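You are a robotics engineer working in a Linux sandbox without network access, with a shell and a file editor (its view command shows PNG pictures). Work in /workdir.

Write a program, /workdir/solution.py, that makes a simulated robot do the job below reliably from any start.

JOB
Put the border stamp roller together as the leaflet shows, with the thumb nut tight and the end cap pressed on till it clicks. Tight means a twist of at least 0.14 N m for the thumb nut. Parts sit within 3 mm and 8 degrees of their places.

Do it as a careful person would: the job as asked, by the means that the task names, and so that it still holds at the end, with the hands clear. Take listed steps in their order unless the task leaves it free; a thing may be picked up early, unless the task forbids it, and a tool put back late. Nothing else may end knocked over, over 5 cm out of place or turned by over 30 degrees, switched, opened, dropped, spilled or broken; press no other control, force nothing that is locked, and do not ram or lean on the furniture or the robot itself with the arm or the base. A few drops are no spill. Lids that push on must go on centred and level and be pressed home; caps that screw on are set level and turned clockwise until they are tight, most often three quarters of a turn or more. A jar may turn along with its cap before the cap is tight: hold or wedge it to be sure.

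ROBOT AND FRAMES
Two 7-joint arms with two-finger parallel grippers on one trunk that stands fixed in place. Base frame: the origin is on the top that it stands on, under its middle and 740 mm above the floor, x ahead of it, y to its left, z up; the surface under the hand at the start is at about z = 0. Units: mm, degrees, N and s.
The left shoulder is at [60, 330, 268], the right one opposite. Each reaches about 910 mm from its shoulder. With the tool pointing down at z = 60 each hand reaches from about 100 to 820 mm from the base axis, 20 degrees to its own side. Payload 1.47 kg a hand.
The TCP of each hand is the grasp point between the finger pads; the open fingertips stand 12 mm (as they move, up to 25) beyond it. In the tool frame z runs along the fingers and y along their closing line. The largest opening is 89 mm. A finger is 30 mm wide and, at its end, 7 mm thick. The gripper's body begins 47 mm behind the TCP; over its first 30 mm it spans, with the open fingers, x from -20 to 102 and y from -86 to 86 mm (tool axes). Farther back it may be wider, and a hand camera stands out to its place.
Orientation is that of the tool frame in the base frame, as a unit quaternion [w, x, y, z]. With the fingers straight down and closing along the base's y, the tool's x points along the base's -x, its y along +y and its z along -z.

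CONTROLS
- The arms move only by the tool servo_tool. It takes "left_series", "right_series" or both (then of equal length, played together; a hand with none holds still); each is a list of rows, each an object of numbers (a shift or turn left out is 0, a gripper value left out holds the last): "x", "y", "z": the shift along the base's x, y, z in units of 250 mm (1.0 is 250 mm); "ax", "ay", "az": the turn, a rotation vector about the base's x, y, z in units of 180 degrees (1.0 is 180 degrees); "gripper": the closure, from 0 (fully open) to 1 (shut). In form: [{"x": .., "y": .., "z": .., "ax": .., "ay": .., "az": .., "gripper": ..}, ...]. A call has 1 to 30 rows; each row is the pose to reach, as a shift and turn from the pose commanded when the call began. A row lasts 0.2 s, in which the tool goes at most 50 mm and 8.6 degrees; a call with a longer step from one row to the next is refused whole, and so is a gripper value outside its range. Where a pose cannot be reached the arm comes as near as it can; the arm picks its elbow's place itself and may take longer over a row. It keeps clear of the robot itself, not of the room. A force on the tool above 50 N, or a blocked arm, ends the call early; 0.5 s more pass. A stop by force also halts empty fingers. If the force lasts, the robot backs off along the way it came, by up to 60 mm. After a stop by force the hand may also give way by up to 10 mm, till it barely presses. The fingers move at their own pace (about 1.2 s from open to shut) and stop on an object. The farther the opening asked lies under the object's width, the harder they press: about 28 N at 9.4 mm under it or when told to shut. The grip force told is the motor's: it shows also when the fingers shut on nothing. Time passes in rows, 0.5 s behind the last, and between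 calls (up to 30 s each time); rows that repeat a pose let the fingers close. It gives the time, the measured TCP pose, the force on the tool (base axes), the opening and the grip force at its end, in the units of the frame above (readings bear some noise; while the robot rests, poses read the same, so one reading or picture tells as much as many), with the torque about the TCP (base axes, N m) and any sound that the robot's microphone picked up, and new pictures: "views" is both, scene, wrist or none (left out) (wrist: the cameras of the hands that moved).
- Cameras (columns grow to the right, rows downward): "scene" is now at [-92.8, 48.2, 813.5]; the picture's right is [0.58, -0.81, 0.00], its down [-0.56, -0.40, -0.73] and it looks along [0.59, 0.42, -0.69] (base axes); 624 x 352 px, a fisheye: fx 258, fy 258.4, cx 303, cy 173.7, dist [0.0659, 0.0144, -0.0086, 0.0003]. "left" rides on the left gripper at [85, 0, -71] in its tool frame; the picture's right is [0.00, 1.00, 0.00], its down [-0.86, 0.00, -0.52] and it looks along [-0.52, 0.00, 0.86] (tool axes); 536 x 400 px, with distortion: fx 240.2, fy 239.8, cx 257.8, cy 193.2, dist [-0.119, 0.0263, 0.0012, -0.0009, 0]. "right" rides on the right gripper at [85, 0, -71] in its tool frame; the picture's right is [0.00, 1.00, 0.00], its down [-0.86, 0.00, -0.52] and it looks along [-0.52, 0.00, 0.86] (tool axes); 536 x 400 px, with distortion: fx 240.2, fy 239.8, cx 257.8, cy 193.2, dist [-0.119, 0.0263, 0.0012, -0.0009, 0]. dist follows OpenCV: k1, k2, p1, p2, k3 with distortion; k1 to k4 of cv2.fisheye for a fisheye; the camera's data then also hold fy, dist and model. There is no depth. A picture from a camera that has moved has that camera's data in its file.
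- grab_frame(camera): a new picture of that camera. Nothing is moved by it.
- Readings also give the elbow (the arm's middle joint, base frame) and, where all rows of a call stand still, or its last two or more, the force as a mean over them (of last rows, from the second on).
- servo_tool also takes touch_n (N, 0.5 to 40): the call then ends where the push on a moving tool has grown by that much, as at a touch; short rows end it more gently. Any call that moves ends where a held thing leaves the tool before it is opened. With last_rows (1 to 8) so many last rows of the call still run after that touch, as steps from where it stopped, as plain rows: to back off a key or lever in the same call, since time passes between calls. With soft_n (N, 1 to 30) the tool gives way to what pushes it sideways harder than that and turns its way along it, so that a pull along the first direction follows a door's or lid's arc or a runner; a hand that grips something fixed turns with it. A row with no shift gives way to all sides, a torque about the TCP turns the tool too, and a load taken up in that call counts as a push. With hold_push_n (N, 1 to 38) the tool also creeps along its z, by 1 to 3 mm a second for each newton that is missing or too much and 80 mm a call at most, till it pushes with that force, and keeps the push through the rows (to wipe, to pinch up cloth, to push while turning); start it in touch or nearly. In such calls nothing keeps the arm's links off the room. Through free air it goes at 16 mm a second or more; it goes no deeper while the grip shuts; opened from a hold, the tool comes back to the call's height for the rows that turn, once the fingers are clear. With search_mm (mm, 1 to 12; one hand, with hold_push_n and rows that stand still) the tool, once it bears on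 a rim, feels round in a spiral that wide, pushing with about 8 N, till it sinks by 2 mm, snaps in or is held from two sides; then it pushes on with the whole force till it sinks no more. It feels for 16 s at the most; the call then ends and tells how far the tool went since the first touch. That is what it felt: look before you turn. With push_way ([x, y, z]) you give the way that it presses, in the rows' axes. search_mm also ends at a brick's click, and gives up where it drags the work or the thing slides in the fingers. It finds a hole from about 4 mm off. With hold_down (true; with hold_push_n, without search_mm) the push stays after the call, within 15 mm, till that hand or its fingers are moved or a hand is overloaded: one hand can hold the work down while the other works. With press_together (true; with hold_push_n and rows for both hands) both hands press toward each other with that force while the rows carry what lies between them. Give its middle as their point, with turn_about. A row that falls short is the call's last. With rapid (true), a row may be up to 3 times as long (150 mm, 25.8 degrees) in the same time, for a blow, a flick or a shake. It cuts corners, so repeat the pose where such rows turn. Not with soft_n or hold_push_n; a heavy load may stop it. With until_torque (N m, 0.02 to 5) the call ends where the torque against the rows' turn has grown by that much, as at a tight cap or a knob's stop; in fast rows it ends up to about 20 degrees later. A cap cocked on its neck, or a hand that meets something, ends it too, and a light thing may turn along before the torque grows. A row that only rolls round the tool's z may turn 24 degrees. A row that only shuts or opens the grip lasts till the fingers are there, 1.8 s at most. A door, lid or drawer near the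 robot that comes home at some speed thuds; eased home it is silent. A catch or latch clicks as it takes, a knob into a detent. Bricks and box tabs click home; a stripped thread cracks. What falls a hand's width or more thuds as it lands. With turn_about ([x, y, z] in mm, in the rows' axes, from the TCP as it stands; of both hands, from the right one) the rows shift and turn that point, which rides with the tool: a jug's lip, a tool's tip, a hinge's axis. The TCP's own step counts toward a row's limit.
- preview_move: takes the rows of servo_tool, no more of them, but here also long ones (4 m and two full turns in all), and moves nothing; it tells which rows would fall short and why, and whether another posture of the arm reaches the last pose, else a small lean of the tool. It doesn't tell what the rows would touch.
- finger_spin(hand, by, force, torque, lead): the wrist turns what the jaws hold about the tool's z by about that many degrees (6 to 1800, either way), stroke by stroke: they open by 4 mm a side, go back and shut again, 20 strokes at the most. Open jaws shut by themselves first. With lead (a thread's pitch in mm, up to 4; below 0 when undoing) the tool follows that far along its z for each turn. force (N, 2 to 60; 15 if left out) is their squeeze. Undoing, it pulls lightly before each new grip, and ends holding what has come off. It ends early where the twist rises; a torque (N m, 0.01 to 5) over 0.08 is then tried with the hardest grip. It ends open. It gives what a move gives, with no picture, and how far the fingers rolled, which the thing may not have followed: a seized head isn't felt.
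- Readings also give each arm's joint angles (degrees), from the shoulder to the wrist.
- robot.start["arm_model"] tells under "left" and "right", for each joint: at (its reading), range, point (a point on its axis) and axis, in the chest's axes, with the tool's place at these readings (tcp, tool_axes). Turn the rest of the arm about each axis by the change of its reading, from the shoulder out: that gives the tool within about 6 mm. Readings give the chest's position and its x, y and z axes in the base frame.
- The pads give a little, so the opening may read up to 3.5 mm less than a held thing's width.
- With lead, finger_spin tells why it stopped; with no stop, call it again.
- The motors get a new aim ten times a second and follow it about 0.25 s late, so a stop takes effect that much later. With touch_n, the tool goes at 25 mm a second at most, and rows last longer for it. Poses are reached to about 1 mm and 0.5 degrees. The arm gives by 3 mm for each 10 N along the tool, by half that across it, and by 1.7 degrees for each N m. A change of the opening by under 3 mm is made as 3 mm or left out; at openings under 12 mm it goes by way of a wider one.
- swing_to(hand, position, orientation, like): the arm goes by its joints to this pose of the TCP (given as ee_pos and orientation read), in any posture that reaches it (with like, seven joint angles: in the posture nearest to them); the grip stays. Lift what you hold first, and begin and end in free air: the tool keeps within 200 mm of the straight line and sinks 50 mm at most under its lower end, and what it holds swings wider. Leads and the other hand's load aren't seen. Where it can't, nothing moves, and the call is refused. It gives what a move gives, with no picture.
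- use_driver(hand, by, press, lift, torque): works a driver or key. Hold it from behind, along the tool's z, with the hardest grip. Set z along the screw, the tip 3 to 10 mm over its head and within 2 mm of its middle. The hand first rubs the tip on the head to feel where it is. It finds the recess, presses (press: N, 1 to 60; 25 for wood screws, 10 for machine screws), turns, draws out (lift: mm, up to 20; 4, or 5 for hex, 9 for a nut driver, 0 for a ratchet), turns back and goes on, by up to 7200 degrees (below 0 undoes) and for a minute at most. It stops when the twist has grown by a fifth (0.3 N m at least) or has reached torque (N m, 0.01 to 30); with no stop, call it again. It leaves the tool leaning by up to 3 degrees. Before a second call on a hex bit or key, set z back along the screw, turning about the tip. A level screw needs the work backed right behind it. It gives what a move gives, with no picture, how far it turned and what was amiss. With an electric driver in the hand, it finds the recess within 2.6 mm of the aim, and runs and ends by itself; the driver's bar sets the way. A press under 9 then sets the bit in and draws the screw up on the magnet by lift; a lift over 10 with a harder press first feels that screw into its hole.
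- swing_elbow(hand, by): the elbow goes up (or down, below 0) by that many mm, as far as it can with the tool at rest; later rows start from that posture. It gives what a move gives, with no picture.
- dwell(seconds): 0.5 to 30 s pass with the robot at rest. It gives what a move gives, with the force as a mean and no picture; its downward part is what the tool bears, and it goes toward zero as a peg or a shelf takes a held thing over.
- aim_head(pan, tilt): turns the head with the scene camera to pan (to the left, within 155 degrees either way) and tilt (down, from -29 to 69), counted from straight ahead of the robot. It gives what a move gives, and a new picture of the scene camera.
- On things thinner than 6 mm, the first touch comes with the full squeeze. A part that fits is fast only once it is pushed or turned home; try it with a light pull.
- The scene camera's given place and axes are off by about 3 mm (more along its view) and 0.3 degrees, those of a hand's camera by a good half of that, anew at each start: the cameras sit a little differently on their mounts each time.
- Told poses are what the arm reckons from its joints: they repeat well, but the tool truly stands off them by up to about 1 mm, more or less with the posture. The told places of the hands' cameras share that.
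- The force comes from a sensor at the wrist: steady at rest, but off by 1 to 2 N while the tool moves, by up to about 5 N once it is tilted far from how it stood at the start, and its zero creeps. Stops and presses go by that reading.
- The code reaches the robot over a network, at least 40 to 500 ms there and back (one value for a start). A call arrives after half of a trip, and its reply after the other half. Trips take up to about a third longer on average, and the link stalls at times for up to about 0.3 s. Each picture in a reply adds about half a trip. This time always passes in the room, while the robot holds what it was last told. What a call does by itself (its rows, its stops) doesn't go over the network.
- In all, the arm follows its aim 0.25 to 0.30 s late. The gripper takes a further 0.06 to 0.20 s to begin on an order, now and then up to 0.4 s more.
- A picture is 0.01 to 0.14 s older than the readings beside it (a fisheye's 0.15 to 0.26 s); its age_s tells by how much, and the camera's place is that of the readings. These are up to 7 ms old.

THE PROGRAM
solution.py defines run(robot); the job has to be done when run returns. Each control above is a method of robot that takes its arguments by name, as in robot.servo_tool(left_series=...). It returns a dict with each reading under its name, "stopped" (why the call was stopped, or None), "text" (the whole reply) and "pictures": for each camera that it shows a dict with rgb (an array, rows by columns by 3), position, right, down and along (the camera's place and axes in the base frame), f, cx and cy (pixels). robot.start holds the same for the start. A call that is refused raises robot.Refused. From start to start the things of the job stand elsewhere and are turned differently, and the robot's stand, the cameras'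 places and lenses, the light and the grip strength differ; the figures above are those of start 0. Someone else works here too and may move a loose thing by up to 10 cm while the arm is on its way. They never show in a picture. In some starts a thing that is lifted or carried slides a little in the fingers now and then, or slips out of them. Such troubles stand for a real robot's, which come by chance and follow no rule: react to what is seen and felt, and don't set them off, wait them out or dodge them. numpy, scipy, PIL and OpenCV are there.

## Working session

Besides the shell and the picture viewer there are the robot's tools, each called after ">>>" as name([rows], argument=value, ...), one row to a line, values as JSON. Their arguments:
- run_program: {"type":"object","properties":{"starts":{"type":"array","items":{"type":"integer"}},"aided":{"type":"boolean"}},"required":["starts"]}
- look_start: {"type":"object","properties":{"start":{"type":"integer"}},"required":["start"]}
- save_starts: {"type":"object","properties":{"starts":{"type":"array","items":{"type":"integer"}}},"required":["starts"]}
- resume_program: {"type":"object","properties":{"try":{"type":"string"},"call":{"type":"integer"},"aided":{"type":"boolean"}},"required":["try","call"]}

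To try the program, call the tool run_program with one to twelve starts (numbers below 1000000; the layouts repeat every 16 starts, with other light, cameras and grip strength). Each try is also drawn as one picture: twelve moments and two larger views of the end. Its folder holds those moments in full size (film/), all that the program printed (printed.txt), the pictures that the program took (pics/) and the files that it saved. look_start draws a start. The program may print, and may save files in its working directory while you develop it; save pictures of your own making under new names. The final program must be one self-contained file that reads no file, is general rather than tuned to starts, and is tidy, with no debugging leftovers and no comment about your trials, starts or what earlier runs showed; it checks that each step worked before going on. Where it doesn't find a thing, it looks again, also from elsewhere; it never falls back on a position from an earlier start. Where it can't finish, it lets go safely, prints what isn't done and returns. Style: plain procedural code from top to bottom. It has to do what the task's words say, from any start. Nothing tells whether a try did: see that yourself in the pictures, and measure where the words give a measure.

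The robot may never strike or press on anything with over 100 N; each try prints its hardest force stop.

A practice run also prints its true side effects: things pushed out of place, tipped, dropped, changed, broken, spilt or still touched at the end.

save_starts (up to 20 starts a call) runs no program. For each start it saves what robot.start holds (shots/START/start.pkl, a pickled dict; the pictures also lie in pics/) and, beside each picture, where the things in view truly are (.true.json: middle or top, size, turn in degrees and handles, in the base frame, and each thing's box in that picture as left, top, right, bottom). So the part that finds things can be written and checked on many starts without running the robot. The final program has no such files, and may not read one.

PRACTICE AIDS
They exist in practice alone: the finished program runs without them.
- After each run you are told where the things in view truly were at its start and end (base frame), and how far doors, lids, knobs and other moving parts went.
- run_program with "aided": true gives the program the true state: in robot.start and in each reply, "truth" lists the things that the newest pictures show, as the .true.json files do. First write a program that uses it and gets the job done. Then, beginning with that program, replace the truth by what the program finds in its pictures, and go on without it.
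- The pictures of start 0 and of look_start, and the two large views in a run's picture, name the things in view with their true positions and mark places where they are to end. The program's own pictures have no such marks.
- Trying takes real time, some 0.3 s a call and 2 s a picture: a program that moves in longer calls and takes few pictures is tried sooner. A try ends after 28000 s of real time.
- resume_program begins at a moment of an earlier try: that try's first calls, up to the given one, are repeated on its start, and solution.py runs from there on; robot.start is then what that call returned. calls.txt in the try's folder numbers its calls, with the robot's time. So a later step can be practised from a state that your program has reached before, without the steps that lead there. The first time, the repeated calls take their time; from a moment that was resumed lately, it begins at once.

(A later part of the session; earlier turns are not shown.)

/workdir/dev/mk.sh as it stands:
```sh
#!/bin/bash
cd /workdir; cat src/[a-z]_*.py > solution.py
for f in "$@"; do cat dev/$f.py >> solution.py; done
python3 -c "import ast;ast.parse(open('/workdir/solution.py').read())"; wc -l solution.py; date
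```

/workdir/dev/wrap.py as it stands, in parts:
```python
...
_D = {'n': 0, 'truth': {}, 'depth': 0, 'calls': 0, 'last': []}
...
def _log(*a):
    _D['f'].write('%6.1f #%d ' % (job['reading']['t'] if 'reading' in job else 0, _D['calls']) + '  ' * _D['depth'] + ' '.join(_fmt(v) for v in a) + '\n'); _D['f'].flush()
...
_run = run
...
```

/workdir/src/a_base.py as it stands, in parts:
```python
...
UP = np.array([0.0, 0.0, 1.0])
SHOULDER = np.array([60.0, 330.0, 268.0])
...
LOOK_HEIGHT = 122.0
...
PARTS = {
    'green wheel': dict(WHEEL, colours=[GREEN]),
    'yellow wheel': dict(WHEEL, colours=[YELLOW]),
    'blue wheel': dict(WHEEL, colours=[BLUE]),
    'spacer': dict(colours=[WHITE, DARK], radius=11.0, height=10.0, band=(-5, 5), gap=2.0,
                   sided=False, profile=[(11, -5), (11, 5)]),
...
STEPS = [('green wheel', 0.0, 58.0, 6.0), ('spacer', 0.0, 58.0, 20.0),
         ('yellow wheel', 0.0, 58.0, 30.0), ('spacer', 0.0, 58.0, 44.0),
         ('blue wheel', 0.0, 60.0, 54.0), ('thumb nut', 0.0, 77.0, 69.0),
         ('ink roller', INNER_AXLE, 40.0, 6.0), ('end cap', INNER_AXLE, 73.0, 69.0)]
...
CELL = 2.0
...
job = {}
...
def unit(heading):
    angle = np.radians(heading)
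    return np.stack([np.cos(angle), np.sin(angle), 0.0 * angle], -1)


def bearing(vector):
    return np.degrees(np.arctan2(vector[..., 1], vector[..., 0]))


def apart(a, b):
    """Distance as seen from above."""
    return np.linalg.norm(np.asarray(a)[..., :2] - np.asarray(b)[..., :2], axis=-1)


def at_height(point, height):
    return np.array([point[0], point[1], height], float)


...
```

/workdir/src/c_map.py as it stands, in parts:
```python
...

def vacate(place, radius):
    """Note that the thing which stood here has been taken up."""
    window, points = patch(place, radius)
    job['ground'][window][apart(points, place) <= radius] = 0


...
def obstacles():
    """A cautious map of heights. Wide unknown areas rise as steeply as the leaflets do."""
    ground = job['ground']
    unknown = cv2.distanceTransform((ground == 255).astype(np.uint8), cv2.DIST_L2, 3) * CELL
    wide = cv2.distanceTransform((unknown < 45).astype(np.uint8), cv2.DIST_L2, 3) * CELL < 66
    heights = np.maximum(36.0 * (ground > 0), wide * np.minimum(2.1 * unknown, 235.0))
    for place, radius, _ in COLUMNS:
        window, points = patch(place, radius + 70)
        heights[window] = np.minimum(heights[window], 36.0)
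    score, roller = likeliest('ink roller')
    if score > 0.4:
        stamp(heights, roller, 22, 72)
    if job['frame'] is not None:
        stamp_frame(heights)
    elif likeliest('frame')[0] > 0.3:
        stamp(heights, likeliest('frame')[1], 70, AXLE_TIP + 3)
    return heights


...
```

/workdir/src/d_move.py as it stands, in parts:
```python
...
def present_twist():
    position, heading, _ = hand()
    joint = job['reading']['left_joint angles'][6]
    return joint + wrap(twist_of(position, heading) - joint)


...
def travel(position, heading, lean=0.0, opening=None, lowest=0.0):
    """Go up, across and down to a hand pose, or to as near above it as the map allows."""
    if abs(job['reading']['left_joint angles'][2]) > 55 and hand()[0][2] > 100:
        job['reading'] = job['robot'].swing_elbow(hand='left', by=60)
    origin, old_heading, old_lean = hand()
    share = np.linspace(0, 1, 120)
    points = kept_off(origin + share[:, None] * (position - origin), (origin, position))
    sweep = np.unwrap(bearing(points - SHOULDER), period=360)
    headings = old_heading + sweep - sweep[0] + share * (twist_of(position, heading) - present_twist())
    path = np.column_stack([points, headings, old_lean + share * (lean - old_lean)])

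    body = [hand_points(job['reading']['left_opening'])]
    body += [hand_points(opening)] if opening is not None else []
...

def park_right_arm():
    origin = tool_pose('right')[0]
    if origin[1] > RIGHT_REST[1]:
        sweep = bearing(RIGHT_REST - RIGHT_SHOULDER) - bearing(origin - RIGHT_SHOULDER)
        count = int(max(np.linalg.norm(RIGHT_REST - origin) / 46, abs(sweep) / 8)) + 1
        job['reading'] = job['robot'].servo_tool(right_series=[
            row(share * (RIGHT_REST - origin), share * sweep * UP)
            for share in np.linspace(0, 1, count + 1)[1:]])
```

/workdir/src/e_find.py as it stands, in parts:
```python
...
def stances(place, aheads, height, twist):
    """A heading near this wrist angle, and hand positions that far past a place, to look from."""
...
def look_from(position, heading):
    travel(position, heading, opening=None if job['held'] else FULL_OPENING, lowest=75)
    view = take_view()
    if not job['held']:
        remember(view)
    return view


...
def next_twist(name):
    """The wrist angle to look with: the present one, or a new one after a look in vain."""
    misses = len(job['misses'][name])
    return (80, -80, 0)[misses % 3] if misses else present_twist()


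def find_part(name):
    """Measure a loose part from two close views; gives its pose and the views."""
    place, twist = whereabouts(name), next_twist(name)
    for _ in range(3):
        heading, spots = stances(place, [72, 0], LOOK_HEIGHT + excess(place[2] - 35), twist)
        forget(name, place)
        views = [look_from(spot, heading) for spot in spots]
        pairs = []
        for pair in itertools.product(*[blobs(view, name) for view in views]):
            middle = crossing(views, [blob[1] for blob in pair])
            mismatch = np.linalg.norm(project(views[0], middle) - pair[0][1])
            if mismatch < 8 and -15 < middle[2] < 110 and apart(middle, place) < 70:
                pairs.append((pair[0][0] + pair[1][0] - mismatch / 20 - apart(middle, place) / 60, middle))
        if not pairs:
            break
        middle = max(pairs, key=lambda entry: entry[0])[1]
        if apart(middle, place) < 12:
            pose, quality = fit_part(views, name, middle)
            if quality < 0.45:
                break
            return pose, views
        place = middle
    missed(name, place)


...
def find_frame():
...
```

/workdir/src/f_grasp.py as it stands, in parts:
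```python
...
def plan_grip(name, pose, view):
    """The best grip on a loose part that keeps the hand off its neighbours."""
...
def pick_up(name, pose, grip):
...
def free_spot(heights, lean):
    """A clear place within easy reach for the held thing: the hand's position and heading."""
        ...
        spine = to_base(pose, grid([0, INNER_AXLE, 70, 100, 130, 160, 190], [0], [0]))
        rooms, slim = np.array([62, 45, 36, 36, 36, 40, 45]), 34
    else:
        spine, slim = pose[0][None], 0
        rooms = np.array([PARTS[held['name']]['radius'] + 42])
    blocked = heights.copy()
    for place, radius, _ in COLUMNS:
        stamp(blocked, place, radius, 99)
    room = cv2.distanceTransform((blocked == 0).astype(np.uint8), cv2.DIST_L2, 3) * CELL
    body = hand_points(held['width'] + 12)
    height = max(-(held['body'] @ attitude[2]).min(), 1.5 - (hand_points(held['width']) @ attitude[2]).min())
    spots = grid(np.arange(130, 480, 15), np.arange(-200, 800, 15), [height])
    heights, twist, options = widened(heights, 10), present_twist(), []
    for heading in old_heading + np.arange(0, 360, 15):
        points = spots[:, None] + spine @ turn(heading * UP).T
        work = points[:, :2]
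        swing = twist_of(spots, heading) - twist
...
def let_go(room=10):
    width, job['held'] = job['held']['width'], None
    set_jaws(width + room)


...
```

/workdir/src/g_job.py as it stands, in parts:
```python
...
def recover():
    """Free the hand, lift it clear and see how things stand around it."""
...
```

```bash
cd /workdir && python3 - <<'E'
import re
def sub(p,a,b):
    s=open(p).read(); assert s.count(a)==1,(p,a,s.count(a)); open(p,'w').write(s.replace(a,b))
sub('src/d_move.py',"""    if abs(job['reading']['left_joint angles'][2]) > 55 and hand()[0][2] > 100:
        job['reading'] = job['robot'].swing_elbow(hand='left', by=60)
""","")
sub('src/d_move.py',"def park_right_arm():",'''def unwind_arm():
    """Bring the shoulder joints back to the middle of their range if they have wandered off."""
    if abs(job['reading']['left_joint angles'][2]) > 70:
        travel(at_height(SHOULDER + 310 * unit(-20), 240), 160 + present_twist().clip(-120, 120))
        reading = job['reading']
        joints = reading['left_joint angles']
        job['reading'] = job['robot'].swing_to(
            hand='left', position=reading['left_ee_pos'], orientation=reading['left_orientation'],
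            like=[20.0, -15.0, 0.0, joints[3], 0.0, joints[5], joints[6]])


def park_right_arm():''')
sub('src/e_find.py',"""    place, twist = whereabouts(name), next_twist(name)
""","""    unwind_arm()
    place, twist = whereabouts(name), next_twist(name)
""")
sub('src/c_map.py',"""    unknown = cv2.distanceTransform((ground == 255).astype(np.uint8), cv2.DIST_L2, 3) * CELL
    wide = cv2.distanceTransform((unknown < 45).astype(np.uint8), cv2.DIST_L2, 3) * CELL < 66
""","""    unknown = clearance(ground == 255)
    wide = clearance(unknown < 45) < 66
""")
sub('src/c_map.py',"def vacate(",'''def clearance(area):
    """How far each cell of an area of the map lies from that area's edge."""
    return cv2.distanceTransform(area.astype(np.uint8), cv2.DIST_L2, 3).clip(0, 500) * CELL


def vacate(''')
sub('src/f_grasp.py',"cv2.distanceTransform((blocked == 0).astype(np.uint8), cv2.DIST_L2, 3) * CELL","clearance(blocked == 0)")
open('dev/ed.py','w').write('''def sub(p,a,b):
    p='/workdir/'+p; s=open(p).read(); assert s.count(a)==1,(p,a,s.count(a)); open(p,'w').write(s.replace(a,b))
def setdef(p,name,new):
    import re
    p='/workdir/'+p; s=open(p).read(); m=re.search(r'^def %s\\(.*?(?=^\\S|\\Z)'%name,s.replace('def %s('%name,'def %s('%name),flags=re.S|re.M)
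    i=s.index('def %s('%name); m=re.search(r'\\n\\n\\n(?=\\S)',s[i:]); j=i+m.start()+1 if m else len(s)
    if not new: s=s[:i]+s[j+2:] if m else s[:i].rstrip('\\n')+'\\n'
    else: s=s[:i]+new.strip('\\n')+'\\n'+s[j:]
    open(p,'w').write(s)
''')
E
cat > dev/exp_data.py <<'E'
def _alt(robot):
    global mount, press_cap, whereabouts, take_view
    known = {}
    tv = take_view
    def take_view():
        v = tv()
        for n in PARTS:
            k = {'ink roller': 'ink'}.get(n, n.split()[0]); ts = [t for t in _D['last'] if k in t['name']]
            if n == 'spacer':
                for t in ts: known[n] = [u for u in known.get(n, []) if apart(u['centre'], t['centre']) > 15] + [t]
            elif ts: known[n] = ts
        return v
    target = {}
    def whereabouts(name): return np.array(min(known[name], key=lambda t: apart(t['centre'], target['p']))['centre']) + np.append(rng.normal(0, 2, 2), 0)
    rng = np.random.default_rng(int(robot.start['pictures']['left']['rgb'].sum()))
    def look(name):
        heading, spots = stances(whereabouts(name), [72, 0], LOOK_HEIGHT, rng.uniform(-120, 120)); vs = [look_from(s, heading) for s in spots]; _log('PAIR', name, vs)
        t = min(known[name], key=lambda t: apart(t['centre'], target['p']))
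        return t, vs
    def mount(step):
        if step is not STEPS[0]: return
        find_frame(); board = None
        for name in ('spacer', 'thumb nut', 'end cap'):
            for t in list(known.get(name, [])):
                try:
                    unwind_arm(); target['p'] = t['centre']; t, vs = look(name)
                    board = next((u for u in _D['last'] if 'peg' in u['name']), board)
                    if t['tilt'] > 5: continue
                    pose = (np.array(t['centre']), np.eye(3)); grip = plan_grip(name, pose, vs[0]); pick_up(name, pose, grip)
                    known[name].remove(min(known[name], key=lambda u: apart(u['centre'], t['centre'])))
                    spot, heading = free_spot(obstacles(), -58)
                    if board and rng.random() < 0.4: spot = np.array(board['centre']) + np.append(rng.normal(0, 10, 2), 30); heading = bearing(spot - SHOULDER) + 180
                    travel(spot + rng.uniform(8, 50) * UP, heading, -58); let_go(20); target['p'] = hand()[0]; recover()
                    look(name)
                except (RuntimeError, ValueError) as e:
                    _log('ERR', repr(e)); job['held'] = None; recover()
    def press_cap(): pass
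    _p = persist
    globals()['persist'] = lambda n, *a: _p(min(n, 2), *a) or True
    globals()['_pr'] = lambda *a: None
    _run(robot)
E
dev/mk.sh wrap exp_data
```

```text
1487 solution.py
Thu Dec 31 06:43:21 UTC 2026
```

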